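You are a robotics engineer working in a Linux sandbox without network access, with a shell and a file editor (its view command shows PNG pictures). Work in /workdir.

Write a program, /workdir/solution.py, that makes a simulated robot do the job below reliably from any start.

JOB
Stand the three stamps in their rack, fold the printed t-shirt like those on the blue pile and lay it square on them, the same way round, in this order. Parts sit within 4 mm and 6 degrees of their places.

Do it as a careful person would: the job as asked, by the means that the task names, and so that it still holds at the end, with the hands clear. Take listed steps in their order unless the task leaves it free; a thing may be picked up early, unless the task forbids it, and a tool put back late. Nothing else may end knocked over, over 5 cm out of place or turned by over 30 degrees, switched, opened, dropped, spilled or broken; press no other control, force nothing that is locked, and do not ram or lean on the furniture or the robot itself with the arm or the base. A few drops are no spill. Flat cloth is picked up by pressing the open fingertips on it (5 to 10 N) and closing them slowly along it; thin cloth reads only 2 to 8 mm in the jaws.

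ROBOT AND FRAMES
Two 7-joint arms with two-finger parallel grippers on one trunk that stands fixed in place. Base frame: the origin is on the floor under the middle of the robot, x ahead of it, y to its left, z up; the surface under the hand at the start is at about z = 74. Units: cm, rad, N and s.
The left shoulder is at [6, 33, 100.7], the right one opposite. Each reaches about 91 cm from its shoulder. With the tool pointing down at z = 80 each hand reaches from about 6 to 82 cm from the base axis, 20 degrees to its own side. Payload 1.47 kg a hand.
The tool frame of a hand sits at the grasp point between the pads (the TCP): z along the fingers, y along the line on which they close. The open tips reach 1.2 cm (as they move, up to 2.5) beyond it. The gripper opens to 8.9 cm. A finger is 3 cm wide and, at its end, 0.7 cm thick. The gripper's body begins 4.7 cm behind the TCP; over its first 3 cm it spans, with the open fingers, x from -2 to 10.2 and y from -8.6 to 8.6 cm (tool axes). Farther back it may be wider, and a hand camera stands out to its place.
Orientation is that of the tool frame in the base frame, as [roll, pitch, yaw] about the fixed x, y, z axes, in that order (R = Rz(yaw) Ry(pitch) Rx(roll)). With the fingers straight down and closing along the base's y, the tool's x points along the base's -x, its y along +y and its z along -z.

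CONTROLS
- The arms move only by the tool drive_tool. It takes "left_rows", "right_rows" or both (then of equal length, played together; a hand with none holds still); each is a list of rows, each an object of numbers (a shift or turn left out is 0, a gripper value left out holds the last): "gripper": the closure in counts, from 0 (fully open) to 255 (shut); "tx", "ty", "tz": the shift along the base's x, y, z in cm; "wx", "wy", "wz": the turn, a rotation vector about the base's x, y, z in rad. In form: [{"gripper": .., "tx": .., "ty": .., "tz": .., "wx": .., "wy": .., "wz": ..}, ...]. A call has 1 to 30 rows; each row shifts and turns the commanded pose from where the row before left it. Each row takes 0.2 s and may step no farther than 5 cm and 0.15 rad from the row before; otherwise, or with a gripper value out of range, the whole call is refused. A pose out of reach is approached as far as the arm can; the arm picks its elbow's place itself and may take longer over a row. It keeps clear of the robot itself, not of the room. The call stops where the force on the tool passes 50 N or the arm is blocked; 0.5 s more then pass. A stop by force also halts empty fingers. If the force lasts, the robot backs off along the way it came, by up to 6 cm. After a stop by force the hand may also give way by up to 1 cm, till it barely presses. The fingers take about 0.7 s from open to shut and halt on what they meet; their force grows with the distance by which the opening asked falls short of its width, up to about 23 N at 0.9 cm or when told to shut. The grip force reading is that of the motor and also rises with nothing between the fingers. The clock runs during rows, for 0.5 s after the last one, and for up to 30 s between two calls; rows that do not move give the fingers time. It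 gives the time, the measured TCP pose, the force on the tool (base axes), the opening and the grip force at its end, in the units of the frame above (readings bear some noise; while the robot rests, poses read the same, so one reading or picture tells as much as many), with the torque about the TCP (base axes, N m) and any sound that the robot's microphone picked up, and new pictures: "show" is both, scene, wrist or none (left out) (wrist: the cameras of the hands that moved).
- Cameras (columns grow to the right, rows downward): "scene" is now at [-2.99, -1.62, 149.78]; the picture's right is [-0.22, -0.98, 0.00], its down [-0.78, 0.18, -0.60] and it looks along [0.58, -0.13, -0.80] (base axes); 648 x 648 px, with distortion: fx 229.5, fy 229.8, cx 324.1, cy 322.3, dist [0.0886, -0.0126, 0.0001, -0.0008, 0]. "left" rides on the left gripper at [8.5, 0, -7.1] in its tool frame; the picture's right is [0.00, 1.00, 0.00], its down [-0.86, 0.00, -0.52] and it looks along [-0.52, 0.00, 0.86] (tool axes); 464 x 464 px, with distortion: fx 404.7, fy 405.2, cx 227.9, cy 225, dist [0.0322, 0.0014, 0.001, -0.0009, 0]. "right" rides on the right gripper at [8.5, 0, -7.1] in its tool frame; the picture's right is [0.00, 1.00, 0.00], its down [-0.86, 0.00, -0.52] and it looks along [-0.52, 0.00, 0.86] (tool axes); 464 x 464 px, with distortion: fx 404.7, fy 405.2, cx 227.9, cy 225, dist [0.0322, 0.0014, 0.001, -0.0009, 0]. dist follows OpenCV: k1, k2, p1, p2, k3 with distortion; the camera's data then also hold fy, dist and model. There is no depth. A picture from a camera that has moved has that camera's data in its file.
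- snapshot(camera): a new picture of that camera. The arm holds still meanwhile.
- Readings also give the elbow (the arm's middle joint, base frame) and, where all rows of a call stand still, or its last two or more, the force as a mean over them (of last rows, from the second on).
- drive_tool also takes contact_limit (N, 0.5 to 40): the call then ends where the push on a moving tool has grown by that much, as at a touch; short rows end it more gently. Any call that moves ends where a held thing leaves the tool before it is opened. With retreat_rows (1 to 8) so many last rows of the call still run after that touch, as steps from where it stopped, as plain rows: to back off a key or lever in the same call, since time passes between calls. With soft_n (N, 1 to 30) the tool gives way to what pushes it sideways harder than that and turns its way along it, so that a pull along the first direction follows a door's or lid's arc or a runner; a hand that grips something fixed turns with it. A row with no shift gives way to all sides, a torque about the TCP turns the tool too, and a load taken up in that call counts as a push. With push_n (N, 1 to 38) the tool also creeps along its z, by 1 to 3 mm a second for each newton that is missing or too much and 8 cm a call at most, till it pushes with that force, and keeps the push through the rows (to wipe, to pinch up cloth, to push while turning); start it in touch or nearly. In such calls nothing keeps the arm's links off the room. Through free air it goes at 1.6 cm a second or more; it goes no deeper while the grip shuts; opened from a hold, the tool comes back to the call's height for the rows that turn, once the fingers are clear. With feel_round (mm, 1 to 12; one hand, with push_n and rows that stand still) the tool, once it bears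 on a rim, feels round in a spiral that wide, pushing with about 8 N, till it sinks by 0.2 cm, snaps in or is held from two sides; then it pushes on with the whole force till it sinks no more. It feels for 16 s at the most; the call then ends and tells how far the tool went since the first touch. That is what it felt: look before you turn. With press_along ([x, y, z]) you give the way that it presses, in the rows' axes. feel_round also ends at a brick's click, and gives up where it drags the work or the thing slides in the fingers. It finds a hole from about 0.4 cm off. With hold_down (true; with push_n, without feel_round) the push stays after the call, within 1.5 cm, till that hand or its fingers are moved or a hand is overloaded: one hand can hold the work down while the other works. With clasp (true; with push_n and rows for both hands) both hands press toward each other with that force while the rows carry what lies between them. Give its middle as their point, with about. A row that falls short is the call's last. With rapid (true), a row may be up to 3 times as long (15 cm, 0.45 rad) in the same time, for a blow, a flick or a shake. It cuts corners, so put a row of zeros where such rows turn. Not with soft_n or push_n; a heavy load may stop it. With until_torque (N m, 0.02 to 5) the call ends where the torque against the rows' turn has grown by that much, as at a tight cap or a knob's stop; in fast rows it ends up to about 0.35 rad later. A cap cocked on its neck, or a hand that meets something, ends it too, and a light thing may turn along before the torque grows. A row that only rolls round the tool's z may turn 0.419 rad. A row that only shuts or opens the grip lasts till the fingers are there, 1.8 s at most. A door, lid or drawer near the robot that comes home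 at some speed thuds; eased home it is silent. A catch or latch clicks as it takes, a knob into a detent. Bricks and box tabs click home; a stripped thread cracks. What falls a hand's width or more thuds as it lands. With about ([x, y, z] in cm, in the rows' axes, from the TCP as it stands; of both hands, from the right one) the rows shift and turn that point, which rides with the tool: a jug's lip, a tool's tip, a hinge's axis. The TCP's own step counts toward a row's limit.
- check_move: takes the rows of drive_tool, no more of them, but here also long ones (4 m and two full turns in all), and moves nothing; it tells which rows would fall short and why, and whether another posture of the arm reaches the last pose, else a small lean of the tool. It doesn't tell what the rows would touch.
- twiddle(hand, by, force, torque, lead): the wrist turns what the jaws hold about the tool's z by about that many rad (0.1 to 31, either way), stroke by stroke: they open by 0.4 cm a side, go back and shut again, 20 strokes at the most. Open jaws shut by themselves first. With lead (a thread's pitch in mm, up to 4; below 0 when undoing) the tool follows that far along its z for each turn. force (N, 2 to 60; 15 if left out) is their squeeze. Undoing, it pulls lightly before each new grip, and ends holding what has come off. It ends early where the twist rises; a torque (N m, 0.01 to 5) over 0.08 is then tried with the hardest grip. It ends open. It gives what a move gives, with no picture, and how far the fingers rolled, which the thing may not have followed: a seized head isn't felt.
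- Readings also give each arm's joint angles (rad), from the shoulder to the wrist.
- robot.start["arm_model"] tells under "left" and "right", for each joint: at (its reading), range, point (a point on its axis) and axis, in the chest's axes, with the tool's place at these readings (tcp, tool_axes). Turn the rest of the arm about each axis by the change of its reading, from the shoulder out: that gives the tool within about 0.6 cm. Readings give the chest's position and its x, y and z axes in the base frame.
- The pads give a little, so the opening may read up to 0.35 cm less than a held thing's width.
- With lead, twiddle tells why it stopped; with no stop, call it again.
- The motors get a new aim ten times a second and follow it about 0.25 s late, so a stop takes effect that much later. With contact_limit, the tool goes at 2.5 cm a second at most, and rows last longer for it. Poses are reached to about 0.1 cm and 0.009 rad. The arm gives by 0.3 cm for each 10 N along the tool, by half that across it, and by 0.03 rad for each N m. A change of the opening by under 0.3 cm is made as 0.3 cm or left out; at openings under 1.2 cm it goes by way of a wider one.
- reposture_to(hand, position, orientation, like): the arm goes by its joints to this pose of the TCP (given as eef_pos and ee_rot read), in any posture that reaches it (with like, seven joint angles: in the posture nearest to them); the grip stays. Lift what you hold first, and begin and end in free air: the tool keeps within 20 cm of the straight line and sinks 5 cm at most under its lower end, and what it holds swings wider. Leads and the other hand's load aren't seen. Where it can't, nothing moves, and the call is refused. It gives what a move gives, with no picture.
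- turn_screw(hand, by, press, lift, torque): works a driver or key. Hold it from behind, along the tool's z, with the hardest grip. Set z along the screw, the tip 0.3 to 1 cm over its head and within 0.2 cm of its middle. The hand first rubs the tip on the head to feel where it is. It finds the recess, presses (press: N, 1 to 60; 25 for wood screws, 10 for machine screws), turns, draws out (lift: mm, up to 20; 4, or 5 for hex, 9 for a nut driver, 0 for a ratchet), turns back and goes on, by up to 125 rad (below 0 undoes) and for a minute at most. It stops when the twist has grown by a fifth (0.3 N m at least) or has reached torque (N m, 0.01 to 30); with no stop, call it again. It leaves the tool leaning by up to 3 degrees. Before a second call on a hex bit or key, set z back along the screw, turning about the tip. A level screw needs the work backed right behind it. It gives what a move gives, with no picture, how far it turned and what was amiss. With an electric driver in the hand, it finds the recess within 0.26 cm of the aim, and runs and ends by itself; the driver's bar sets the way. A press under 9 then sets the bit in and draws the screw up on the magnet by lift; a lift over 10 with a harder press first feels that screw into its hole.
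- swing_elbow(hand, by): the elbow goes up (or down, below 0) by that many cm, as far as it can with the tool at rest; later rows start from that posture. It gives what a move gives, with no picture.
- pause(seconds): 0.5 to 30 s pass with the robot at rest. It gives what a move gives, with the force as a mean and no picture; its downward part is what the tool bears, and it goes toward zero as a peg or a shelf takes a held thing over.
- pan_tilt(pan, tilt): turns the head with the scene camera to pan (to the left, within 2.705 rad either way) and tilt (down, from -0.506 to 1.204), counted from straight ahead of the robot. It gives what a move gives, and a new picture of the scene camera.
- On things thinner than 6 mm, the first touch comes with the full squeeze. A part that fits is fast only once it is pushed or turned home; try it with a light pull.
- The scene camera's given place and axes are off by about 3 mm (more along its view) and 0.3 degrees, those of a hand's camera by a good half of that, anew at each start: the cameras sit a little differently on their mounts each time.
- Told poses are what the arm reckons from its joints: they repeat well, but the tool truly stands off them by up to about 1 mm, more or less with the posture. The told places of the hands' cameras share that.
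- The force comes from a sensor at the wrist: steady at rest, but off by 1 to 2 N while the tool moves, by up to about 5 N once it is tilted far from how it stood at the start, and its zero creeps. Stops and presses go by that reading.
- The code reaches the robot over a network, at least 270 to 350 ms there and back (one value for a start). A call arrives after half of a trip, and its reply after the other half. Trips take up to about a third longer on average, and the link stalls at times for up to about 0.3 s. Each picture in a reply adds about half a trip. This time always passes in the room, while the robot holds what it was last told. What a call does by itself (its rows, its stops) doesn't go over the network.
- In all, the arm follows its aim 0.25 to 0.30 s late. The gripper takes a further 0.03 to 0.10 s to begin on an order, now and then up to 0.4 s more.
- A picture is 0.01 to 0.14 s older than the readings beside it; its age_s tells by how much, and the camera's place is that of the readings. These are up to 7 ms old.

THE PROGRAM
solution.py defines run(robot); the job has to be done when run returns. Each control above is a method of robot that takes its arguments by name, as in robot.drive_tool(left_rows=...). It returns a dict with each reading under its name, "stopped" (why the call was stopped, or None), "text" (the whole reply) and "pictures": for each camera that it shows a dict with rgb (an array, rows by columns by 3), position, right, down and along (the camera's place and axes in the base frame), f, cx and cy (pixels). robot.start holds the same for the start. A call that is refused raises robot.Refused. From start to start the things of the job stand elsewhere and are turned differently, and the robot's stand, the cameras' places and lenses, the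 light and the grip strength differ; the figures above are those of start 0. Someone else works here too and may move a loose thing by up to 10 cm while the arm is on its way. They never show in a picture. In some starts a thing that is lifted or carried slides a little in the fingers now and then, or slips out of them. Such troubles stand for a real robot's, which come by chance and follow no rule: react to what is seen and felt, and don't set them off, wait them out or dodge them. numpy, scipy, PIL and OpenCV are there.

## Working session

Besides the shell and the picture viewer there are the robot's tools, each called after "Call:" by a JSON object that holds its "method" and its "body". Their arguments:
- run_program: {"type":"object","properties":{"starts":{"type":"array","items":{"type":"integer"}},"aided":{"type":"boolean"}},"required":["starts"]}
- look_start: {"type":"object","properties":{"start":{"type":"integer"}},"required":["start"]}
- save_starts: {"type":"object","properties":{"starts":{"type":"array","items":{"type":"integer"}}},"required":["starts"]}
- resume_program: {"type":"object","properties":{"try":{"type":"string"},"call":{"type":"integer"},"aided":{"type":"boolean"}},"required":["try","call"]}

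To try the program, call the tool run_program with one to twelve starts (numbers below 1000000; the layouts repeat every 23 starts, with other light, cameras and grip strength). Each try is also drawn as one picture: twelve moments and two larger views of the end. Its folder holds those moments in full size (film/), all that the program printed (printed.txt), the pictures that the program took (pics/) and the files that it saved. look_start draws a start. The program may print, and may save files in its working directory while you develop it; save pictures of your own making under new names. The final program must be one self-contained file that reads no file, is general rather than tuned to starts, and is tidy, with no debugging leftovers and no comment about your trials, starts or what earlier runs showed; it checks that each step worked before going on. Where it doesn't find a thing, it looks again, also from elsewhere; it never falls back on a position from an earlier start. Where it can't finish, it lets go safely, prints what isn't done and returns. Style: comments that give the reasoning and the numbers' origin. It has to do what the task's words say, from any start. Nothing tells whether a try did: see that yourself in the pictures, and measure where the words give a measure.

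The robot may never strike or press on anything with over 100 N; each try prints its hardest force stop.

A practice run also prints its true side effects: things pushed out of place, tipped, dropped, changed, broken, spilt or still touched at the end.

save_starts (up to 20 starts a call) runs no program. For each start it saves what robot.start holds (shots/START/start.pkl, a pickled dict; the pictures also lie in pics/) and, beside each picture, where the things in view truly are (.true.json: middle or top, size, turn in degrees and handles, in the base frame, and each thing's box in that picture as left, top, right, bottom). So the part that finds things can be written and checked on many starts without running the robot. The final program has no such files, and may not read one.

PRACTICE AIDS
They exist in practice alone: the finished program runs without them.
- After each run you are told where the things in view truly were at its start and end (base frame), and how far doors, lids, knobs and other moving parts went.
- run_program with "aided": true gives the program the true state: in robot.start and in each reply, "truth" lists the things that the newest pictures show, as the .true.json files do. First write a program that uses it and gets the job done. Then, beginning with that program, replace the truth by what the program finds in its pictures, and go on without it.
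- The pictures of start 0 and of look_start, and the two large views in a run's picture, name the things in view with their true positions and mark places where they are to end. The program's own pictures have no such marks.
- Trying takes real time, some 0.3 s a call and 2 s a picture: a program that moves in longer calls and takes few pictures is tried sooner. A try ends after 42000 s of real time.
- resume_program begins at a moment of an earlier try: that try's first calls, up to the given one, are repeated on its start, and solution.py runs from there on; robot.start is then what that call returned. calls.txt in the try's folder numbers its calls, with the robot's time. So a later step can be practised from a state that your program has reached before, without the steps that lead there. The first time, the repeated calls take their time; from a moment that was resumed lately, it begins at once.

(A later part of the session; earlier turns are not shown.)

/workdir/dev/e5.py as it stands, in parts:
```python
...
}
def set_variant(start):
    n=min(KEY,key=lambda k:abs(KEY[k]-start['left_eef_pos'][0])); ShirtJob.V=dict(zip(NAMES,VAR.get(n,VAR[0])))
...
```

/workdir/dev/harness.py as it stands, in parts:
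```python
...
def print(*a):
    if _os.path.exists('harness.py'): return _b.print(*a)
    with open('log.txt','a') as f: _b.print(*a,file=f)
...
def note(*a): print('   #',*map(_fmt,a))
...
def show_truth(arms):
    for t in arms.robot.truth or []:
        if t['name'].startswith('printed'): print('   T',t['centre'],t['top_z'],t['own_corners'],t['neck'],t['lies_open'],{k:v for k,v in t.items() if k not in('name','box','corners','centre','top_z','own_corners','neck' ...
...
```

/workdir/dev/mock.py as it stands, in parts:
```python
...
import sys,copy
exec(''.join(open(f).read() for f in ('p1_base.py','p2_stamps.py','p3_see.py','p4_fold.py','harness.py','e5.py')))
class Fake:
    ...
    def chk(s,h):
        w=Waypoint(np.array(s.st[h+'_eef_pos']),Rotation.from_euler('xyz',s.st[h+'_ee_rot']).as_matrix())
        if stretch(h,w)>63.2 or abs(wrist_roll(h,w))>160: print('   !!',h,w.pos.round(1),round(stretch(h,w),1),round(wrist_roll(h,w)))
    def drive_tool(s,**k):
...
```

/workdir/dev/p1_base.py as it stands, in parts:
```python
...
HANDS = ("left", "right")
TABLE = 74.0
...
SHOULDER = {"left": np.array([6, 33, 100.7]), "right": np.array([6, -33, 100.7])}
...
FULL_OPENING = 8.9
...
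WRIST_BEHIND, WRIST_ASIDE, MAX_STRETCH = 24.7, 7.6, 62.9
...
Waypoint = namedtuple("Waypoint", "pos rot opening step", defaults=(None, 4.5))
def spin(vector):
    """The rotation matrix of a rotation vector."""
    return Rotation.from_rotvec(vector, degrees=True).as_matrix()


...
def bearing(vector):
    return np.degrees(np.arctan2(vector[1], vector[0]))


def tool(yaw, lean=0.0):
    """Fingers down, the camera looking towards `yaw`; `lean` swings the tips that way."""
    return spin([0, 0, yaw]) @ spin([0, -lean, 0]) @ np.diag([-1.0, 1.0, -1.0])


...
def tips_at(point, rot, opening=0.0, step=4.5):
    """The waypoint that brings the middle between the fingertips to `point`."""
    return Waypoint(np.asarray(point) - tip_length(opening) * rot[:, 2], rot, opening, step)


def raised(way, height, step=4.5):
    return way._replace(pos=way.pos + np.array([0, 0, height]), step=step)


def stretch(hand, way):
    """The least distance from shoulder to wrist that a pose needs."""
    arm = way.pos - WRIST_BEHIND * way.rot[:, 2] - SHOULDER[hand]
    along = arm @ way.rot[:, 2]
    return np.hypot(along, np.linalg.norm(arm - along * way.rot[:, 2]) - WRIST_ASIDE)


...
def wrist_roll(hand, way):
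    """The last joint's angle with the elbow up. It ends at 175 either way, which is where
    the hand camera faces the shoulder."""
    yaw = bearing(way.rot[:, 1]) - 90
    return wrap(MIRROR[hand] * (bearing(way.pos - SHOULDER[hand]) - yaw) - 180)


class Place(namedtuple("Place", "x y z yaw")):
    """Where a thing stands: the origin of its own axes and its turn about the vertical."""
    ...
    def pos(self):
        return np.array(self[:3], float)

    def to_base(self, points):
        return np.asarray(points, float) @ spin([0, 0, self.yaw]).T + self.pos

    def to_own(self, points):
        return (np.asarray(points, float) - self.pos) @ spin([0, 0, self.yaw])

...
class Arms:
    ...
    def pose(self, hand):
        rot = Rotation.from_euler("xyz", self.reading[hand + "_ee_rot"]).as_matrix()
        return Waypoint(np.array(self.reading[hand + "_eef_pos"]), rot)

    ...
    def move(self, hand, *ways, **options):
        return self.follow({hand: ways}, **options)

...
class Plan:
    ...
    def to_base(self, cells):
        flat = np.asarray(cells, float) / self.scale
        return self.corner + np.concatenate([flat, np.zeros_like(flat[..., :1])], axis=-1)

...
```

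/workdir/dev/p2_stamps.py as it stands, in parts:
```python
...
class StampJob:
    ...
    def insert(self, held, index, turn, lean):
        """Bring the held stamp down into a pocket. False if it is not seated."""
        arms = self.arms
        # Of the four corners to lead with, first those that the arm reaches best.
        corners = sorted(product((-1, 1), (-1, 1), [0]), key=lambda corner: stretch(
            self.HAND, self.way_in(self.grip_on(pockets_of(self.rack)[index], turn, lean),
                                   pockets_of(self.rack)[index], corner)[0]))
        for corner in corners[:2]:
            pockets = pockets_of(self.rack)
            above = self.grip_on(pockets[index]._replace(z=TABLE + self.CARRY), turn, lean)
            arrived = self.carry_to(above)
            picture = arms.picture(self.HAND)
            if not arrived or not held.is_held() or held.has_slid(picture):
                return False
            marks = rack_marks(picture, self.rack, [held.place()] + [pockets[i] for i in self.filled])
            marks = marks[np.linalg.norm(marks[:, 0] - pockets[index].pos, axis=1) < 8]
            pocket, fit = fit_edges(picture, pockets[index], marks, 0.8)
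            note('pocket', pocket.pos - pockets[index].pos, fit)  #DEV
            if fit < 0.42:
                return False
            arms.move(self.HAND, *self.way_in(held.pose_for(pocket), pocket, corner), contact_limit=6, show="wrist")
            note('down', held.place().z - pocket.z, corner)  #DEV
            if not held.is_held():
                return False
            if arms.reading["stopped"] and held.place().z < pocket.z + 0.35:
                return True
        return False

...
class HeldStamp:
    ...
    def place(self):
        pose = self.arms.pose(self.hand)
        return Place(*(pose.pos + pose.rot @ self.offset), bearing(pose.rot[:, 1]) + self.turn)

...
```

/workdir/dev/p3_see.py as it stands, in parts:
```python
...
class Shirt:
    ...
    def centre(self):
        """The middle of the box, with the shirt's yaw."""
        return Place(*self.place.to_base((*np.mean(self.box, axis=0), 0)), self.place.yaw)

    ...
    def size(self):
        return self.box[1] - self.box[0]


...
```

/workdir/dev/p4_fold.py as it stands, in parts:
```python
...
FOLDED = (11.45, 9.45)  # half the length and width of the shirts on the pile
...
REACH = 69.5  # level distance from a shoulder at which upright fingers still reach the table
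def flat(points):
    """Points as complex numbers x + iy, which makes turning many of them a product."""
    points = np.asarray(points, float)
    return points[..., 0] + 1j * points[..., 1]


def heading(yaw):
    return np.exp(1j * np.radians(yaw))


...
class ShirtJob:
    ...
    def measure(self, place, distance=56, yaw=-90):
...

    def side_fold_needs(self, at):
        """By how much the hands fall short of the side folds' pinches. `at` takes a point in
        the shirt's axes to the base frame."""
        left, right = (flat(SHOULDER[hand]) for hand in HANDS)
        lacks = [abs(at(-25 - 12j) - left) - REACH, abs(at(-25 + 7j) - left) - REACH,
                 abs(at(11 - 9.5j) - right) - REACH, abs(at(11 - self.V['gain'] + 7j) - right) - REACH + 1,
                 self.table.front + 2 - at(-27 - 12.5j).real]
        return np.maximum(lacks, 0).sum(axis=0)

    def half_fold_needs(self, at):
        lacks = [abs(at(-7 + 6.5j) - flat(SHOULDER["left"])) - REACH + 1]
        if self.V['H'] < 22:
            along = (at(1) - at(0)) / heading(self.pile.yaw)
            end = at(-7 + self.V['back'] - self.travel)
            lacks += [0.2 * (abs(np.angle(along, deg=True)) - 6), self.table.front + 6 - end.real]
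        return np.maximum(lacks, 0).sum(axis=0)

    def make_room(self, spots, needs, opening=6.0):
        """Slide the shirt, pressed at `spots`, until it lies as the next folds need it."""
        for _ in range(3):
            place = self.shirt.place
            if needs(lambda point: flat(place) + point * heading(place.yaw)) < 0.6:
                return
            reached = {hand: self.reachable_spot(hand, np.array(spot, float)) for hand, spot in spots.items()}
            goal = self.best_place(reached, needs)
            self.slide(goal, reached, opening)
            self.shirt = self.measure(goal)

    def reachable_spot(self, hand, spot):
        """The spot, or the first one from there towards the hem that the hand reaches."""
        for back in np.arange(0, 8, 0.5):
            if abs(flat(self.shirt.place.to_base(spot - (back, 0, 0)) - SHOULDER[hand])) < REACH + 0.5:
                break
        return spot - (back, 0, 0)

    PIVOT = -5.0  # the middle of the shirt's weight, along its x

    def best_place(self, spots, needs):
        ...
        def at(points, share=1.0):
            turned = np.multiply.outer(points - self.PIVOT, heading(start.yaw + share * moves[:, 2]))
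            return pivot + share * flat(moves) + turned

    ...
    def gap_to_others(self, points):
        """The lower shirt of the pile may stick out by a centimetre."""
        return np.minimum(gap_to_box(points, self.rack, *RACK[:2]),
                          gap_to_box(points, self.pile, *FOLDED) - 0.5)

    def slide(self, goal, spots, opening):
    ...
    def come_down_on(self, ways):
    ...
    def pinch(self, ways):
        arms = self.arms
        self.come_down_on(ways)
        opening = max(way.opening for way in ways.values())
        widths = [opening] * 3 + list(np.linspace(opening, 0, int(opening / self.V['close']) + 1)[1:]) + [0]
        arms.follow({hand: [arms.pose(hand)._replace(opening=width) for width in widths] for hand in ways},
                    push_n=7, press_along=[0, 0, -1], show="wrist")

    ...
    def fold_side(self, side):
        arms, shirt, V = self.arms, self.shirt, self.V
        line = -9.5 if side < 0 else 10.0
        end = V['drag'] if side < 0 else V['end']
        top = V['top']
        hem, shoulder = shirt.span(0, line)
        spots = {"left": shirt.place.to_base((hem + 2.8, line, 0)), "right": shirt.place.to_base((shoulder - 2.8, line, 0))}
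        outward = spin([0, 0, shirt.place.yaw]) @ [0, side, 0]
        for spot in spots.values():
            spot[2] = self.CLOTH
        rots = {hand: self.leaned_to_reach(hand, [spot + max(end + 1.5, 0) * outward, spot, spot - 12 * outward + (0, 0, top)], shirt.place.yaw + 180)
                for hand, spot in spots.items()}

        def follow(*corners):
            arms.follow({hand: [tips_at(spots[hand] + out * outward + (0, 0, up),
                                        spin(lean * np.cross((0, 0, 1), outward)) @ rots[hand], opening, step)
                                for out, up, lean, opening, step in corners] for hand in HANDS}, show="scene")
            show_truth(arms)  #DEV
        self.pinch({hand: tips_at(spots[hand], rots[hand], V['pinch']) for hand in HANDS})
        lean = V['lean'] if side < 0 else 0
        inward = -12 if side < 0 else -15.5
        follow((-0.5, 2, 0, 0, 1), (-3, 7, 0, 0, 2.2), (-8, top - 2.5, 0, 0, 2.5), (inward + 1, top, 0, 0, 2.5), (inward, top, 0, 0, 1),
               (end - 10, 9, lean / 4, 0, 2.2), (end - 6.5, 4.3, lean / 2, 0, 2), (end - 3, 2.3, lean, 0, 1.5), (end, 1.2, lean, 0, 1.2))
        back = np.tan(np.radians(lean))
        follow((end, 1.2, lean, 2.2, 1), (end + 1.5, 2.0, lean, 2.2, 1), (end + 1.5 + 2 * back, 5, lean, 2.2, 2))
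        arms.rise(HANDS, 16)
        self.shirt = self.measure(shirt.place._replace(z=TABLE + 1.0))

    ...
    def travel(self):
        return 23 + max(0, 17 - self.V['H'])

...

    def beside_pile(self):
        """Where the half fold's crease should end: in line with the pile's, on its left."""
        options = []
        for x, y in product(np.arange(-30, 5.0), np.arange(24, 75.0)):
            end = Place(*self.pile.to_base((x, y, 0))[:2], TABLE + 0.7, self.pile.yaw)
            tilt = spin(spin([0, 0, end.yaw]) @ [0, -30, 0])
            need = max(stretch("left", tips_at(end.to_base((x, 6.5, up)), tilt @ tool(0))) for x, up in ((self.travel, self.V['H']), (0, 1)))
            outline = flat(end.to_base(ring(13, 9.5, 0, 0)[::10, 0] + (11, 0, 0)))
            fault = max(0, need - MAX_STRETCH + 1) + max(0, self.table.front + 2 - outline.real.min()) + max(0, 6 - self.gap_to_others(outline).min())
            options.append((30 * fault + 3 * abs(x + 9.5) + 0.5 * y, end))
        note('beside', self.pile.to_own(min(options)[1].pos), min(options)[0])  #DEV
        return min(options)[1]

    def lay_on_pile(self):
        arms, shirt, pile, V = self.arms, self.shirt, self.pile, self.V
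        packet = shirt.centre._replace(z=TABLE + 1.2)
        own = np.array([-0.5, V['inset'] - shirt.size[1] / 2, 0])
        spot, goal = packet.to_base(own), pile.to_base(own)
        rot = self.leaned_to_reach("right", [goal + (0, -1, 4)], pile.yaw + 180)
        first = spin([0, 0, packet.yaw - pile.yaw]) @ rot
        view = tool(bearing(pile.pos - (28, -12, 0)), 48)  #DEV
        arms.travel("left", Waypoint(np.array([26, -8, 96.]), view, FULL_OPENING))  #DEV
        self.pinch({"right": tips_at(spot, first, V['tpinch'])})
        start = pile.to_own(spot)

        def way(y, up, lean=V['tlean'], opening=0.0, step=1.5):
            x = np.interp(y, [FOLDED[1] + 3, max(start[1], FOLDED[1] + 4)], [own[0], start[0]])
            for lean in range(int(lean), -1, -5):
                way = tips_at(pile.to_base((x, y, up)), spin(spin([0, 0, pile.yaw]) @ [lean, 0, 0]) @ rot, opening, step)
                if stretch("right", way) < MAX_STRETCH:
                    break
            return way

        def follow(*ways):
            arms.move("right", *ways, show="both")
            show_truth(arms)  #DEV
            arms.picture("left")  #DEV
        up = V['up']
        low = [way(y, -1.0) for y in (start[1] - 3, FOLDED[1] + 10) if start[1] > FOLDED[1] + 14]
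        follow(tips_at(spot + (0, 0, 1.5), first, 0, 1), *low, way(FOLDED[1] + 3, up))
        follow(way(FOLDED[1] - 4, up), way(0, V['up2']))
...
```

```bash
cd /workdir/dev && python3 - <<'EOF'
s=open('p2_stamps.py').read()
s=s.replace('if arms.reading["stopped"] and held.place().z < pocket.z + 0.35:','if held.place().z < pocket.z + 0.35:')
open('p2_stamps.py','w').write(s)

s=open('p4_fold.py').read()
a=s.index('    def side_fold_needs'); b=s.index('    def reachable_spot')
s=s[:a]+'''    def side_fold_needs(self, at):
        """By how much the hands fall short of the side folds' pinches. `at` takes a point in
        the shirt's axes to the base frame."""
        left, right = (flat(SHOULDER[hand]) for hand in HANDS)
        lacks = [self.table.front + 2 - at(-27 - 12.5j).real]
        for line in (-12j, 7j):
            hem, shoulder = at(-25 + line), at(11 - self.V['gain'] + line)
            aside = ((hem - right) / (shoulder - right)).imag * abs(shoulder - right)
            lacks += [abs(hem - left) - REACH, abs(shoulder - right) - REACH + 1, 18 - aside]
        return np.maximum(lacks, 0).sum(axis=0)

    def half_fold_needs(self, at):
        along = at(1) - at(0)
        left, right = (at(-7 + 6.5j * side) - flat(SHOULDER[hand]) for hand, side in zip(HANDS, (1, -1)))
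        lacks = [abs(left) - REACH + 1, 0.2 * (np.angle(along / left, deg=True) - 62),
                 0.2 * (np.angle(right / along, deg=True) - 62)]
        if self.V['H'] < 22:
            end = at(-7 + self.V['back'] - self.travel)
            lacks += [0.2 * (abs(np.angle(along / heading(min(self.pile.yaw, -3)), deg=True)) - 6), self.table.front + 4 - end.real]
        return np.maximum(lacks, 0).sum(axis=0)

    def make_room(self, spots, needs, opening=6.0):
        """Slide the shirt, pressed at `spots`, until it lies as the next folds need it."""
        def lack(place):
            return needs(lambda point: flat(place) + point * heading(place.yaw))
        for _ in range(3):
            if lack(self.shirt.place) < 0.6:
                return
            reached = {hand: self.reachable_spot(hand, np.array(spot, float)) for hand, spot in spots.items()}
            goal = self.best_place(reached, needs)
            note('goal', goal, lack(self.shirt.place), lack(goal))  #DEV
            if lack(goal) > lack(self.shirt.place) - 0.5:
                return
            self.slide(goal, reached, opening)
            self.shirt = self.measure(goal)

'''+s[b:]
s=s.replace("        lean = V['lean'] if side < 0 else 0\n","        lean = 0\n")
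a=s.index('    def beside_pile')
s=s[:a]+'''    def beside_pile(self):
        """Where the half fold's crease should end: in line with the pile's, on its left."""
        options = []
        for x, y, yaw in product(np.arange(-30, 5.0), np.arange(24, 75.0), {min(self.pile.yaw, top) for top in (-10, -5, 0, 5)}):
            end = Place(*self.pile._replace(yaw=yaw).to_base((x, y, 0))[:2], TABLE + 0.7, yaw)
            tilt = spin(spin([0, 0, end.yaw]) @ [0, -30, 0])
            ways = [tips_at(end.to_base((x, 6.5, up)), tilt @ tool(yaw - 90)) for x, up in ((self.travel, self.V['H']), (0, 1))]
            need = max(stretch("left", way) for way in ways)
            outline = flat(end.to_base([(-2, -9.5, 0), (11, -9.5, 0), (24, -9.5, 0), (-2, 9.5, 0), (11, 9.5, 0), (24, 9.5, 0)]))
            fault = max(0, need - MAX_STRETCH + 1) + max(0, self.table.front + 2 - outline.real.min()) + max(0, 6 - self.gap_to_others(outline).min())
            fault += 0.2 * max(0, yaw - bearing(ways[1].pos - SHOULDER["left"]) - 68)
            options.append((30 * fault + 3 * abs(x + 9.5) + 0.5 * y + 0.5 * abs(yaw - self.pile.yaw), end))
        note('beside', self.pile.to_own(min(options)[1].pos), *min(options))  #DEV
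        return min(options)[1]

    def press_slide(self, goal):
        arms, start = self.arms, self.shirt.centre._replace(z=TABLE + 1.4)
        path = [tips_at(Place(*((1 - share) * np.array(start) + share * np.array(goal))).to_base((0, -3, 0)),
                        tool(90 + start.yaw + share * (goal.yaw - start.yaw)), FULL_OPENING, 1.9) for share in np.linspace(0, 1, 5)]
        self.come_down_on({"right": path[0]})
        arms.move("right", *[raised(way, arms.pose("right").pos[2] - way.pos[2], way.step) for way in [path[0]] * 5 + path[1:]], push_n=self.V['slide'])
        self.shirt = self.measure(Place(*goal.to_base((-5, 0, 0.6)), goal.yaw), 42, 180)

    def lay_on_pile(self):
        arms, pile, V = self.arms, self.pile, self.V
        if V['slide']:
            self.press_slide(Place(*pile.to_base((0, 26, 0))[:2], TABLE + 1.4, pile.yaw))
        shirt = self.shirt
        packet = shirt.centre._replace(z=TABLE + 1.2)
        side = V['edge'] == 'side'
        own = np.array([-0.5, V['inset'] - shirt.size[1] / 2, 0] if side else [V['inset'] - shirt.size[0] / 2, 0, 0])
        start, goal = (Place(*place.to_base(own), place.yaw + 90 * side) for place in (packet, pile))
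        length = 2 * FOLDED[side] - V['inset']
        arms.travel("left", Waypoint(np.array([max(packet.x - 24, 28), packet.y + 16, 100.]), tool(bearing(pile.pos - packet.pos + (24, -16, 0)) - 90, 0) @ spin([55, 0, 0]) @ spin([0, -25, 0]), FULL_OPENING)) if 0 else None  #DEV

        def way(frame, x, up, lean=V['tlean'], opening=0.0, step=1.5):
            options = []
            for more, other in product(range(-45, 46, 5), range(-30, 31, 5)):
                tilt = spin(spin([0, 0, frame.yaw]) @ [0, -lean - more, 0])
                way = tips_at(frame.to_base((x, 0, up)), tilt @ tool(frame.yaw + 90, other), opening, step)
                options.append((abs(more) + 2 * abs(other) + 100 * max(0, stretch("right", way) - MAX_STRETCH), len(options), way))
            return min(options)[2]

        def follow(*ways):
            arms.move("right", *ways, show="both")
            show_truth(arms)  #DEV
        if V['scoop']:
            lean, w = V['scoop'], V['tpinch']
            sin, cos = np.sin(np.radians(lean)), np.cos(np.radians(lean))

            def scoop(x, w, lift=0.0, step=0.5):
                return way(start, x - V['inset'] + (w / 2 + 0.35) * cos, (w / 2 + 0.7) * sin - 1.05 + lift, lean, w, step)
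            arms.travel("right", scoop(-2.5, w, 12))
            arms.move("right", scoop(-2.5, w, 2, 3), scoop(-2.5, w), scoop(-2.5, w))
            follow(scoop(V['inset'], w))
            follow(*[scoop(V['inset'], w, 0.1) for w in np.linspace(w, 0, 7)[1:]])
        else:
            self.pinch({"right": way(start, 0, 0, 0, V['tpinch'])})
        up = V['up']
        if up > 15:
            follow(way(start, 0, 2, V['scoop'], step=1), way(start, 3, 10, 0), way(start, 9, up, 0))
            follow(way(start, 9, up + 3, 0), way(goal, length + 1, up, 0, step=2.2))
            follow(way(goal, length, length - 4, 0), way(goal, 0.7 * length, 0.66 * length, 0), way(goal, 0.4 * length, 0.45 * length, V['tlean'] / 2))
            follow(way(goal, 4, 4.5), way(goal, V['short'], 1.8, step=1))
        else:
            far = goal.to_own(start.pos)[0] > length + 14
            follow(way(start, 0, 1.5, V['scoop'], step=1), *[way(start, -3, 1.9), way(goal, length + 10, -1)] * int(far), way(goal, length + 3, up))
            follow(way(goal, length - 4, up), way(goal, length / 2, V['up2']))
            follow(way(goal, 4, V['up2']), way(goal, V['short'], 1.8, step=1))
        x = V['short']
        follow(way(goal, x, 1.8, opening=3.5), way(goal, x - 1, 2.8, opening=3.5, step=0.7), way(goal, x - 1 - 4 * np.tan(np.radians(V['tlean'])), 7, opening=3.5))
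        self.measure(Place(*pile.to_base((-5, 0, 2)), pile.yaw), 42, 180)
'''
open('p4_fold.py','w').write(s)
s=open('e5.py').read()
a=s.index("NAMES="); b=s.index('def set_variant')
s=s[:a]+'''NAMES='gain pinch close drag end top | H back hinset hpinch hlean | edge slide scoop inset tpinch tlean up up2 short'.replace('|','').split()
VAR={
 0:(0,3.5,.45,3,-1,14,   23,4,3,4,30,   'side',0,0, 3.5,4.5, 0,5,3,2),
 1:(0,3.5,.8,3,-1,14,    12,8,3,4,30,   'side',0,0, 1.2,5,45,4,2.5,1),
 8:(0,3.5,.6,2,-2,14,    15,10,3,4,0,   'crease',0,0, 2.5,8.5,30,24,3,1.5),
 10:(0,4.5,.6,2,-1,15,   23,4,4,5,45,   'side',0,50, 3,5,45,4,2.5,0),
 14:(5,3.5,.45,3,0,14,   23,0,3,4,0,    'side',3,0, 1.2,5,0,6,3,1.5),
 11:(0,3.5,.6,3,-1,13,   23,0,4,3.5,30, 'side',0,0, 2.5,8.5,30,4,2.5,1.5),
 17:(6,3.5,.45,3,-1,14,  18,10,3,4,30,  'side',2,0, 3.5,4.5,50,5,5,1),
 15:(0,4.0,.6,4,-1.5,15, 23,4,2.5,6,45, 'crease',0,50, 3.5,6,45,24,4,0),
 16:(0,3.0,.45,3,-1,14,  9,10,3,4,30,   'side',4,0, 2.5,8.5,45,7,3,1),
 21:(3,3.5,1.1,3,-1,14,  15,8,4,6,45,   'side',0,0, 2.5,8.5,30,20,3,1),
 20:(0,4.0,.6,3,-.5,14,  23,0,4,8,30,   'crease',0,0, 1.0,5,30,25,2,1),
 22:(4,3.5,.45,3,-1,14,  12,10,4,5,0,   'side',0,40, 3.5,6,40,20,3,0),
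}
'''+s[b:]
open('e5.py','w').write(s)
s=open('mock.py').read()
s=s.replace("if stretch(h,w)>63.2 or abs(wrist_roll(h,w))>160: print(","if (stretch(h,w)>63.4 or abs(wrist_roll(h,w))>163) and np.linalg.norm(w.pos-s.worst)>9: s.worst=w.pos; print(")
open('mock.py','w').write(s)
EOF
nproc; for n in 0 1 8 10 14 11 17 15 16 21 20 22; do (python3 mock.py $n > /tmp/m$n.txt 2>&1 &) ; done; sleep 75; for n in 0 1 8 10 14 11 17 15 16 21 20 22; do grep -v "lean.* 0.0" /tmp/m$n.txt | cut -c1-170; done
```

```text
2
start 0
   # move [-1.0, -4.0, -55.0] 0.03 [2.38, 0.0, 0.0, 0.0, 0.38, 0.0, 0.0, 0.0] [[-19.0, 12.0, 0.0], [3.0, -12.0, 0.0]]
   # goal [61.57, -28.1, 74.4, -55.0] 34.49 0.0
STRIP
   # move [-5.0, 5.0, 10.0] 0.0 [0.0, 0.0, 0.0, 0.0, 0.0, 0.0, 0.0, 0.0] [[-17.0, 0.0, 0.0], [3.0, 0.0, 0.0]]
   # goal [53.55, -25.12, 75.0, -45.0] 7.45 0.0
HALF
   # beside [-10.0, 41.0, -2.8] 22.0 [45.23, -17.11, 74.7, -2.0]
PACKET
start 1
   # move [1.0, 1.0, -45.0] 0.0 [0.0, 0.0, 0.0, 0.0, 0.0, 0.0, 0.0, 0.0] [[-19.0, 12.0, 0.0], [3.0, -12.0, 0.0]]
   # goal [59.24, -17.54, 74.4, -45.0] 20.56 0.0
STRIP
   # move [2.0, 0.0, 35.0] 0.0 [0.0, 0.0, 0.0, 0.0, 0.0, 0.0, 0.0, 0.0] [[-17.0, 0.0, 0.0], [3.0, 0.0, 0.0]]
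   # goal [59.44, -18.05, 75.0, -10.0] 6.96 0.0
HALF
PACKET
start 8
   # move [1.0, 9.0, -45.0] 0.07 [0.0, 0.0, 0.0, 0.0, 0.0, 0.0, 0.0, 0.0] [[-19.0, 12.0, 0.0], [3.0, -12.0, 0.0]]
   # goal [59.24, -14.54, 74.4, -45.0] 26.37 0.0
STRIP
   # move [0.0, 0.0, 40.0] 0.0 [0.0, 0.0, 0.0, 0.0, 0.0, 0.0, 0.0, 0.0] [[-17.0, 0.0, 0.0], [3.0, 0.0, 0.0]]
   # goal [57.5, -14.62, 75.0, -5.0] 8.02 0.0
HALF
PACKET
start 10
   # move [-2.0, 5.0, -60.0] 0.0 [0.0, 0.0, 0.0, 0.0, 0.0, 0.0, 0.0, 0.0] [[-19.0, 12.0, 0.0], [3.0, -12.0, 0.0]]
   # goal [60.2, -14.33, 74.4, -60.0] 27.76 0.0
STRIP
   # move [0.0, -1.0, 20.0] 0.0 [0.0, 0.0, 0.0, 0.0, 0.0, 0.0, 0.0, 0.0] [[-17.0, 0.0, 0.0], [3.0, 0.0, 0.0]]
   # goal [57.63, -16.46, 75.0, -40.0] 4.61 0.0
HALF
   # beside [-9.0, 27.0, -2.8] 15.0 [37.79, -26.5, 74.7, 4.5]
PACKET
start 14
   # move [-6.0, 8.0, -60.0] 2.88 [0.0, 0.0, 0.0, 0.0, 0.0, 0.0, 0.0, 0.0] [[-21.0, 12.0, 0.0], [0.5, -12.0, 0.0]]
   # goal [66.2, -26.33, 74.4, -60.0] 68.04 2.87
   # move [-1.0, 9.0, -15.0] 0.0 [0.0, 0.0, 0.0, 0.0, 0.0, 0.0, 0.0, 0.0] [[-21.0, 12.0, 0.0], [3.0, -12.0, 0.0]]
   # goal [63.99, -17.83, 74.4, -75.0] 2.87 0.0
STRIP
   # move [1.0, 3.0, 35.0] 0.0 [0.02, 0.0, 0.0, 0.0, 0.0, 0.0, 0.0, 0.0] [[-17.0, 0.0, 0.0], [3.0, 0.0, 0.0]]
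   # goal [63.18, -14.38, 75.0, -40.0] 11.27 0.0
HALF
   # beside [-5.97, 51.63, -2.8] 29.25 [46.93, -16.06, 74.7, 0.0]
PACKET
start 11
   # move [-6.0, 8.0, -60.0] 6.69 [0.0, 0.0, 0.0, 0.0, 0.0, 0.0, 0.0, 0.0] [[-21.0, 12.0, 0.0], [0.5, -12.0, 0.0]]
   # goal [66.2, -26.33, 74.4, -60.0] 77.92 6.69
   # move [-1.0, 9.0, -15.0] 0.63 [0.0, 0.0, 0.0, 0.0, 0.0, 0.0, 0.0, 0.0] [[-21.0, 12.0, 0.0], [3.0, -12.0, 0.0]]
   # goal [63.99, -17.83, 74.4, -75.0] 6.69 0.37
STRIP
   # move [3.0, 5.0, 40.0] 0.0 [0.0, 0.0, 0.0, 0.0, 0.0, 0.0, 0.0, 0.0] [[-17.0, 0.0, 0.0], [3.0, 0.0, 0.0]]
   # goal [65.45, -12.03, 75.0, -35.0] 11.27 0.0
HALF
   # beside [-20.0, 63.0, -2.8] 63.13 [54.67, -3.4, 74.7, -5.25]
PACKET
start 17
   # move [-3.0, 1.0, -60.0] 1.13 [3.11, 0.0, 0.0, 0.0, 0.0, 0.0, 0.0, 0.0] [[-19.0, 12.0, 0.0], [3.0, -12.0, 0.0]]
   # goal [64.2, -13.33, 74.4, -60.0] 26.79 0.87
   # move [-1.0, 0.0, -10.0] 0.0 [0.0, 0.0, 0.0, 0.0, 0.0, 0.0, 0.0, 0.0] [[-19.0, 12.0, 0.0], [3.0, -12.0, 0.0]]
   # goal [62.41, -13.7, 74.4, -70.0] 0.87 0.0
STRIP
   # move [1.0, 0.0, 60.0] 0.23 [0.0, 0.0, 0.0, 0.0, 0.0, 0.0, 0.0, 0.0] [[-17.0, 0.0, 0.0], [3.0, 0.0, 0.0]]
   # goal [62.4, -11.41, 75.0, -10.0] 19.17 0.2
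HALF
PACKET
start 15
   # move [0.0, 3.0, -45.0] 0.08 [0.0, 0.0, 0.0, 0.0, 0.0, 0.0, 0.0, 0.0] [[-19.0, 12.0, 0.0], [3.0, -12.0, 0.0]]
   # goal [58.24, -10.54, 74.4, -45.0] 17.64 0.0
STRIP
   # move [0.0, 0.0, 10.0] 0.0 [0.0, 0.0, 0.0, 0.0, 0.0, 0.0, 0.0, 0.0] [[-17.0, 0.0, 0.0], [3.0, 0.0, 0.0]]
   # goal [55.61, -13.05, 75.0, -35.0] 1.89 0.0
HALF
   # beside [-2.67, 28.67, -2.8] 22.5 [33.04, -22.15, 74.7, 0.0]
PACKET
start 16
   # move [-1.0, 2.0, -60.0] 0.0 [0.0, 0.0, 0.0, 0.0, 0.0, 0.0, 0.0, 0.0] [[-19.0, 12.0, 0.0], [3.0, -12.0, 0.0]]
   # goal [61.2, -22.33, 74.4, -60.0] 34.49 0.0
STRIP
   # move [7.0, 7.0, 55.0] 0.0 [0.0, 0.0, 0.0, 0.0, 0.0, 0.0, 0.0, 0.0] [[-17.0, 0.0, 0.0], [3.0, 0.0, 0.0]]
   # goal [66.78, -13.69, 75.0, -5.0] 16.29 0.0
HALF
PACKET
start 21
   # move [-1.0, 9.0, -60.0] 0.0 [0.0, 0.0, 0.0, 0.0, 0.0, 0.0, 0.0, 0.0] [[-19.0, 12.0, 0.0], [3.0, -12.0, 0.0]]
   # goal [61.2, -15.33, 74.4, -60.0] 30.88 0.0
STRIP
   # move [3.0, 0.0, 55.0] 0.0 [0.0, 0.0, 0.0, 0.0, 0.0, 0.0, 0.0, 0.0] [[-17.0, 0.0, 0.0], [3.0, 0.0, 0.0]]
   # goal [62.78, -13.69, 75.0, -5.0] 14.48 0.0
HALF
PACKET
start 20
   # move [-2.0, 6.0, -60.0] 0.47 [0.0, 0.0, 0.0, 0.0, 0.0, 0.0, 0.0, 0.0] [[-19.0, 12.0, 0.0], [3.0, -12.0, 0.0]]
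   # goal [60.2, -8.33, 74.4, -60.0] 25.6 0.0
STRIP
   # move [1.0, -1.0, 25.0] 0.02 [0.0, 0.0, 0.0, 0.0, 0.0, 0.0, 0.0, 0.0] [[-17.0, 0.0, 0.0], [3.0, 0.0, 0.0]]
   # goal [58.9, -10.12, 75.0, -35.0] 5.9 0.0
HALF
   # beside [-18.0, 46.0, -2.8] 48.51 [55.45, 1.32, 74.7, -13.75]
PACKET
start 22
   # move [0.0, 0.0, -50.0] 0.08 [0.0, 0.0, 0.0, 0.0, 0.0, 0.0, 0.0, 0.0] [[-19.0, 12.0, 0.0], [3.0, -12.0, 0.0]]
   # goal [62.91, -23.83, 74.4, -50.0] 30.09 0.0
STRIP
   # move [2.0, 5.0, 45.0] 0.0 [0.0, 0.0, 0.0, 0.0, 0.0, 0.0, 0.0, 0.0] [[-17.0, 0.0, 0.0], [3.0, 0.0, 0.0]]
   # goal [63.23, -18.33, 75.0, -5.0] 13.38 0.0
HALF
PACKET
```

```bash
cd /workdir/dev && cat p1_base.py p2_stamps.py p3_see.py p4_fold.py harness.py e5.py > ../solution.py
```

```text
(no output)
```

Call:
{"method": "run_program", "body": {"starts": [0,1,8,10,14,11,17,15,16,21,20,22], "aided": true}}

```text
start 0: the program ran to its end; ended at 355 s after 130 calls; force stops 0; side effects: none; picture: runs/012_start0/film.png
truly, at the start (base frame, cm): stamp rack middle [57.5, 13.5, 75.0], turned 180.0 degrees; carved stamp middle [41.9, 6.9, 76.3], turned 143.0 degrees; carved stamp middle [48.8, 26.9, 76.3], turned -168.0 degrees; carved stamp middle [47.8, 16.4, 76.3], turned 112.0 degrees; printed t-shirt middle [60.1, -20.0, 74.2], its own corners (two of the hem, then the upper outer ends) [[37.0, -3.3, 74.2], [37.0, -36.6, 74.2], [71.6, -45.2, 74.3], [71.6, 5.2, 74.3]], the middle of its top edge [80.4, -20.0, 74.2], 100% lying open
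truly, at the end (base frame, cm): stamp rack middle [57.0, 13.8, 75.0], turned -179.0 degrees; carved stamp middle [57.2, 7.5, 77.3], turned -178.0 degrees; carved stamp middle [57.0, 19.9, 77.3], turned -179.0 degrees; carved stamp middle [57.1, 13.7, 77.3], turned -179.0 degrees; printed t-shirt middle [53.4, -58.0, 78.8], its own corners (two of the hem, then the upper outer ends) [[62.7, -48.4, 75.2], [62.0, -64.1, 79.0], [58.4, -57.0, 78.6], [57.5, -56.3, 78.8]], the middle of its top edge [65.2, -58.5, 78.3], 31% lying open; folded blue t-shirt middle [54.8, -62.0, 77.1], turned -87.0 degrees; folded blue t-shirt middle [55.7, -60.5, 75.0], turned -94.0 degrees

start 1: the program ran to its end; ended at 380 s after 141 calls; force stops 0; side effects: none; picture: runs/012_start1/film.png
truly, at the start (base frame, cm): stamp rack middle [43.0, 39.3, 75.0], turned 146.0 degrees; carved stamp middle [45.3, 7.9, 76.3], turned -146.0 degrees; carved stamp middle [48.5, 17.3, 76.3], turned -104.0 degrees; carved stamp middle [62.3, 16.2, 76.3], turned -65.0 degrees; printed t-shirt middle [55.1, -15.0, 74.2], its own corners (two of the hem, then the upper outer ends) [[32.0, 1.7, 74.2], [32.0, -31.6, 74.2], [66.6, -40.2, 74.3], [66.6, 10.2, 74.3]], the middle of its top edge [75.4, -15.0, 74.2], 100% lying open
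truly, at the end (base frame, cm): stamp rack middle [42.7, 39.9, 75.0], turned 145.0 degrees; carved stamp middle [39.2, 34.8, 77.3], turned -33.0 degrees; carved stamp middle [46.3, 45.0, 77.3], turned -35.0 degrees; carved stamp middle [42.7, 39.8, 77.3], turned -34.0 degrees; printed t-shirt middle [50.9, -52.0, 79.1], its own corners (two of the hem, then the upper outer ends) [[55.1, -45.5, 74.2], [53.1, -55.9, 78.3], [55.3, -51.4, 78.6], [55.2, -55.4, 80.8]], the middle of its top edge [60.6, -51.2, 78.3], 27% lying open; folded blue t-shirt middle [51.9, -56.3, 77.1], turned -90.0 degrees; folded blue t-shirt middle [52.9, -55.8, 75.0], turned -95.0 degrees

start 8: the program ran to its end; ended at 346 s after 130 calls; force stops 0; side effects: none; picture: runs/012_start8/film.png
truly, at the start (base frame, cm): stamp rack middle [45.6, 27.4, 75.0], turned -86.0 degrees; carved stamp middle [43.1, 6.3, 76.3], turned 58.0 degrees; carved stamp middle [40.4, 15.7, 76.3], turned -69.0 degrees; carved stamp middle [60.0, 15.8, 76.3], turned 151.0 degrees; printed t-shirt middle [55.1, -20.0, 74.2], its own corners (two of the hem, then the upper outer ends) [[32.0, -3.3, 74.2], [32.0, -36.6, 74.2], [66.6, -45.2, 74.3], [66.6, 5.2, 74.3]], the middle of its top edge [75.4, -20.0, 74.2], 100% lying open
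truly, at the end (base frame, cm): stamp rack middle [45.3, 27.4, 75.0], turned -86.0 degrees; carved stamp middle [45.3, 27.5, 77.3], turned 94.0 degrees; carved stamp middle [39.2, 26.9, 77.3], turned -86.0 degrees; carved stamp middle [51.4, 27.8, 77.3], turned 94.0 degrees; printed t-shirt middle [46.1, -54.9, 80.0], its own corners (two of the hem, then the upper outer ends) [[56.2, -49.3, 78.9], [54.3, -59.6, 79.2], [50.6, -53.8, 79.4], [50.9, -56.8, 80.1]], the middle of its top edge [57.1, -55.6, 80.3], 26% lying open; folded blue t-shirt middle [46.9, -54.8, 77.1], turned -91.0 degrees; folded blue t-shirt middle [47.9, -55.7, 75.0], turned -93.0 degrees

start 10: the program ran to its end; ended at 361 s after 131 calls; force stops 1, the hardest at 50 N; side effects: none; picture: runs/012_start10/film.png
truly, at the start (base frame, cm): stamp rack middle [59.4, 32.5, 75.0], turned 93.0 degrees; carved stamp middle [55.1, 8.2, 76.3], turned -180.0 degrees; carved stamp middle [63.7, 22.2, 76.3], turned -40.0 degrees; carved stamp middle [44.8, 16.0, 76.3], turned -17.0 degrees; printed t-shirt middle [60.1, -15.0, 74.2], its own corners (two of the hem, then the upper outer ends) [[37.0, 1.7, 74.2], [37.0, -31.6, 74.2], [71.6, -40.2, 74.3], [71.6, 10.2, 74.3]], the middle of its top edge [80.4, -15.0, 74.2], 100% lying open
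truly, at the end (base frame, cm): stamp rack middle [59.1, 32.7, 75.0], turned 92.0 degrees; carved stamp middle [53.0, 32.4, 77.3], turned -87.0 degrees; carved stamp middle [65.4, 32.8, 77.3], turned -88.0 degrees; carved stamp middle [59.2, 32.6, 77.3], turned 92.0 degrees; printed t-shirt middle [49.4, -46.7, 77.4], its own corners (two of the hem, then the upper outer ends) [[52.1, -31.6, 75.0], [56.9, -45.9, 75.4], [55.5, -48.2, 78.3], [54.3, -39.0, 75.3]], the middle of its top edge [60.8, -51.6, 78.3], 33% lying open; folded blue t-shirt middle [51.1, -56.9, 77.1], turned -73.0 degrees; folded blue t-shirt middle [52.2, -56.5, 75.0], turned -85.0 degrees

start 14: the program ran to its end; ended at 398 s after 146 calls; force stops 0; side effects: none; picture: runs/012_start14/film.png
truly, at the start (base frame, cm): stamp rack middle [62.9, 20.0, 75.0], turned 112.0 degrees; carved stamp middle [47.5, 8.0, 76.3], turned -3.0 degrees; carved stamp middle [64.9, -4.1, 76.3], turned 113.0 degrees; carved stamp middle [54.3, -3.6, 76.3], turned 10.0 degrees; printed t-shirt middle [70.1, -30.0, 74.2], its own corners (two of the hem, then the upper outer ends) [[47.0, -13.3, 74.2], [47.0, -46.6, 74.2], [81.6, -55.2, 74.3], [81.6, -4.8, 74.3]], the middle of its top edge [90.4, -30.0, 74.2], 100% lying open
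truly, at the end (base frame, cm): stamp rack middle [62.3, 20.0, 75.0], turned 112.0 degrees; carved stamp middle [62.4, 19.9, 77.3], turned -68.0 degrees; carved stamp middle [68.1, 22.3, 77.3], turned 112.0 degrees; carved stamp middle [56.6, 17.5, 77.3], turned 113.0 degrees; printed t-shirt middle [59.0, -67.8, 79.0], its own corners (two of the hem, then the upper outer ends) [[66.6, -60.7, 78.6], [65.8, -74.3, 79.1], [63.2, -69.2, 78.6], [66.5, -63.3, 78.2]], the middle of its top edge [71.3, -69.2, 78.4], 33% lying open; folded blue t-shirt middle [59.7, -69.4, 77.1], turned -82.0 degrees; folded blue t-shirt middle [60.9, -68.3, 75.0], turned -87.0 degrees

start 11: the program ran to its end; ended at 387 s after 141 calls; force stops 0; side effects: none; picture: runs/012_start11/film.png
truly, at the start (base frame, cm): stamp rack middle [74.0, 19.0, 75.0], turned 53.0 degrees; carved stamp middle [49.0, -3.5, 76.3], turned -133.0 degrees; carved stamp middle [57.9, 0.8, 76.3], turned 102.0 degrees; carved stamp middle [68.4, -9.0, 76.3], turned 162.0 degrees; printed t-shirt middle [70.1, -30.0, 74.2], its own corners (two of the hem, then the upper outer ends) [[47.0, -13.3, 74.2], [47.0, -46.6, 74.2], [81.6, -55.2, 74.3], [81.6, -4.8, 74.3]], the middle of its top edge [90.4, -30.0, 74.2], 100% lying open
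truly, at the end (base frame, cm): stamp rack middle [73.6, 18.9, 75.0], turned 53.0 degrees; carved stamp middle [73.7, 18.9, 77.3], turned -127.0 degrees; carved stamp middle [78.6, 15.1, 77.3], turned 54.0 degrees; carved stamp middle [68.8, 22.6, 77.3], turned -127.0 degrees; printed t-shirt middle [70.1, -65.9, 78.1], its own corners (two of the hem, then the upper outer ends) [[74.7, -48.6, 76.5], [75.0, -71.7, 78.3], [76.9, -78.1, 78.3], [76.4, -60.0, 77.3]], the middle of its top edge [81.2, -70.6, 78.3], 37% lying open; folded blue t-shirt middle [70.0, -70.0, 77.1], turned -90.0 degrees; folded blue t-shirt middle [71.0, -70.5, 75.0], turned -97.0 degrees

start 17: the program ran to its end; ended at 408 s after 153 calls; force stops 0; side effects: none; picture: runs/012_start17/film.png
truly, at the start (base frame, cm): stamp rack middle [64.4, 28.6, 75.0], turned -5.0 degrees; carved stamp middle [55.9, 32.5, 76.3], turned -2.0 degrees; carved stamp middle [42.4, 20.5, 76.3], turned 58.0 degrees; carved stamp middle [54.0, 17.4, 76.3], turned 122.0 degrees; printed t-shirt middle [65.1, -10.0, 74.2], its own corners (two of the hem, then the upper outer ends) [[42.0, 6.7, 74.2], [42.0, -26.6, 74.2], [76.6, -35.2, 74.3], [76.6, 15.2, 74.3]], the middle of its top edge [85.4, -10.0, 74.2], 100% lying open
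truly, at the end (base frame, cm): stamp rack middle [63.9, 28.4, 75.0], turned -5.0 degrees; carved stamp middle [63.4, 22.1, 77.3], turned -4.0 degrees; carved stamp middle [64.0, 28.4, 77.3], turned -5.0 degrees; carved stamp middle [64.6, 34.6, 77.3], turned 174.0 degrees; printed t-shirt middle [55.0, -45.0, 79.2], its own corners (two of the hem, then the upper outer ends) [[61.3, -36.7, 76.7], [62.9, -49.1, 80.2], [59.9, -45.6, 79.0], [60.0, -44.0, 79.4]], the middle of its top edge [66.3, -43.9, 78.3], 27% lying open; folded blue t-shirt middle [57.1, -49.2, 77.1], turned -79.0 degrees; folded blue t-shirt middle [58.0, -46.9, 75.0], turned -81.0 degrees

start 15: the program ran to its end; ended at 340 s after 122 calls; force stops 0; side effects: none; picture: runs/012_start15/film.png
truly, at the start (base frame, cm): stamp rack middle [61.3, 36.8, 75.0], turned -164.0 degrees; carved stamp middle [40.1, 34.1, 76.3], turned -171.0 degrees; carved stamp middle [52.4, 12.5, 76.3], turned -74.0 degrees; carved stamp middle [33.6, 12.1, 76.3], turned -55.0 degrees; printed t-shirt middle [55.1, -10.0, 74.2], its own corners (two of the hem, then the upper outer ends) [[32.0, 6.7, 74.2], [32.0, -26.6, 74.2], [66.6, -35.2, 74.3], [66.6, 15.2, 74.3]], the middle of its top edge [75.4, -10.0, 74.2], 100% lying open
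truly, at the end (base frame, cm): stamp rack middle [60.8, 36.9, 75.0], turned -164.0 degrees; carved stamp middle [59.2, 42.8, 77.3], turned -164.0 degrees; carved stamp middle [60.9, 36.8, 77.3], turned 15.0 degrees; carved stamp middle [62.6, 30.9, 77.3], turned 17.0 degrees; printed t-shirt middle [43.4, -22.9, 75.2], its own corners (two of the hem, then the upper outer ends) [[50.6, -12.7, 74.8], [52.4, -28.7, 74.5], [48.3, -22.2, 74.5], [48.3, -22.1, 76.1]], the middle of its top edge [55.7, -22.2, 74.2], 34% lying open; folded blue t-shirt middle [44.6, -49.4, 77.1], turned -74.0 degrees; folded blue t-shirt middle [45.9, -49.3, 75.0], turned -77.0 degrees

start 16: the program ran to its end; ended at 355 s after 135 calls; force stops 0; side effects: none; picture: runs/012_start16/film.png
truly, at the start (base frame, cm): stamp rack middle [68.9, 18.3, 75.0], turned 54.0 degrees; carved stamp middle [49.3, 23.2, 76.3], turned 99.0 degrees; carved stamp middle [41.3, 29.0, 76.3], turned 113.0 degrees; carved stamp middle [42.4, 15.2, 76.3], turned -172.0 degrees; printed t-shirt middle [60.1, -20.0, 74.2], its own corners (two of the hem, then the upper outer ends) [[37.0, -3.3, 74.2], [37.0, -36.6, 74.2], [71.6, -45.2, 74.3], [71.6, 5.2, 74.3]], the middle of its top edge [80.4, -20.0, 74.2], 100% lying open
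truly, at the end (base frame, cm): stamp rack middle [68.4, 18.4, 75.0], turned 54.0 degrees; carved stamp middle [73.5, 14.8, 77.3], turned 54.0 degrees; carved stamp middle [68.5, 18.4, 77.3], turned 54.0 degrees; carved stamp middle [63.6, 22.1, 77.3], turned -126.0 degrees; printed t-shirt middle [47.8, -62.0, 79.9], its own corners (two of the hem, then the upper outer ends) [[46.2, -52.4, 74.8], [45.3, -65.3, 78.5], [51.2, -57.8, 78.3], [52.6, -63.4, 78.9]], the middle of its top edge [56.3, -56.5, 78.5], 25% lying open; folded blue t-shirt middle [50.1, -60.8, 77.1], turned -74.0 degrees; folded blue t-shirt middle [51.4, -60.7, 75.0], turned -76.0 degrees

start 21: the program ran to its end; ended at 392 s after 147 calls; force stops 0; side effects: none; picture: runs/012_start21/film.png
truly, at the start (base frame, cm): stamp rack middle [59.5, 24.6, 75.0], turned -109.0 degrees; carved stamp middle [37.7, 18.2, 76.3], turned 138.0 degrees; carved stamp middle [66.5, 11.3, 76.3], turned -49.0 degrees; carved stamp middle [39.8, 5.5, 76.3], turned 179.0 degrees; printed t-shirt middle [60.1, -20.0, 74.2], its own corners (two of the hem, then the upper outer ends) [[37.0, -3.3, 74.2], [37.0, -36.6, 74.2], [71.6, -45.2, 74.3], [71.6, 5.2, 74.3]], the middle of its top edge [80.4, -20.0, 74.2], 100% lying open
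truly, at the end (base frame, cm): stamp rack middle [59.2, 24.4, 75.0], turned -109.0 degrees; carved stamp middle [59.3, 24.4, 77.3], turned 71.0 degrees; carved stamp middle [65.1, 22.4, 77.3], turned -108.0 degrees; carved stamp middle [53.4, 26.4, 77.3], turned -109.0 degrees; printed t-shirt middle [49.9, -56.0, 78.6], its own corners (two of the hem, then the upper outer ends) [[56.6, -46.3, 74.2], [58.4, -61.4, 79.4], [54.2, -54.9, 78.7], [51.3, -38.4, 74.1]], the middle of its top edge [62.3, -57.1, 78.3], 38% lying open; folded blue t-shirt middle [51.4, -56.3, 77.1], turned -84.0 degrees; folded blue t-shirt middle [52.8, -56.7, 75.0], turned -87.0 degrees

start 20: the program ran to its end; ended at 531 s after 217 calls; force stops 0; side effects: none; picture: runs/012_start20/film.png
truly, at the start (base frame, cm): stamp rack middle [65.5, 32.0, 75.0], turned 27.0 degrees; carved stamp middle [38.5, 33.8, 76.3], turned 22.0 degrees; carved stamp middle [53.2, 17.2, 76.3], turned -131.0 degrees; carved stamp middle [42.7, 10.9, 76.3], turned -99.0 degrees; printed t-shirt middle [60.1, -10.0, 74.2], its own corners (two of the hem, then the upper outer ends) [[37.0, 6.7, 74.2], [37.0, -26.6, 74.2], [71.6, -35.2, 74.3], [71.6, 15.2, 74.3]], the middle of its top edge [80.4, -10.0, 74.2], 100% lying open
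truly, at the end (base frame, cm): stamp rack middle [64.9, 32.2, 75.0], turned 27.0 degrees; carved stamp middle [64.9, 32.2, 77.3], turned 26.0 degrees; carved stamp middle [67.8, 26.7, 77.3], turned -153.0 degrees; carved stamp middle [44.0, 15.1, 75.9], turned -13.0 degrees; printed t-shirt middle [63.0, -49.3, 80.0], its own corners (two of the hem, then the upper outer ends) [[69.2, -47.9, 78.6], [68.0, -51.0, 78.3], [72.5, -53.1, 78.2], [73.3, -47.9, 78.3]], the middle of its top edge [70.2, -56.7, 79.7], 26% lying open; folded blue t-shirt middle [62.3, -48.4, 77.1], turned -104.0 degrees; folded blue t-shirt middle [63.0, -49.6, 75.0], turned -106.0 degrees

start 22: the program ran to its end; ended at 382 s after 131 calls; force stops 0; side effects: none; picture: runs/012_start22/film.png
truly, at the start (base frame, cm): stamp rack middle [62.8, 26.8, 75.0], turned -74.0 degrees; carved stamp middle [60.0, 6.9, 76.3], turned 127.0 degrees; carved stamp middle [51.1, 5.1, 76.3], turned -57.0 degrees; carved stamp middle [41.7, 3.8, 76.3], turned 88.0 degrees; printed t-shirt middle [60.1, -20.0, 74.2], its own corners (two of the hem, then the upper outer ends) [[37.0, -3.3, 74.2], [37.0, -36.6, 74.2], [71.6, -45.2, 74.3], [71.6, 5.2, 74.3]], the middle of its top edge [80.4, -20.0, 74.2], 100% lying open
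truly, at the end (base frame, cm): stamp rack middle [62.5, 27.0, 75.0], turned -74.0 degrees; carved stamp middle [68.5, 28.7, 77.3], turned 106.0 degrees; carved stamp middle [62.6, 27.0, 77.3], turned -74.0 degrees; carved stamp middle [56.6, 25.3, 77.3], turned 107.0 degrees; printed t-shirt middle [59.9, -57.5, 79.2], its own corners (two of the hem, then the upper outer ends) [[67.0, -53.3, 79.6], [60.9, -63.0, 78.3], [64.2, -55.8, 79.3], [61.1, -40.4, 74.1]], the middle of its top edge [67.1, -58.8, 78.3], 31% lying open; folded blue t-shirt middle [61.1, -58.6, 77.1], turned -89.0 degrees; folded blue t-shirt middle [62.2, -59.3, 75.0], turned -91.0 degrees
```

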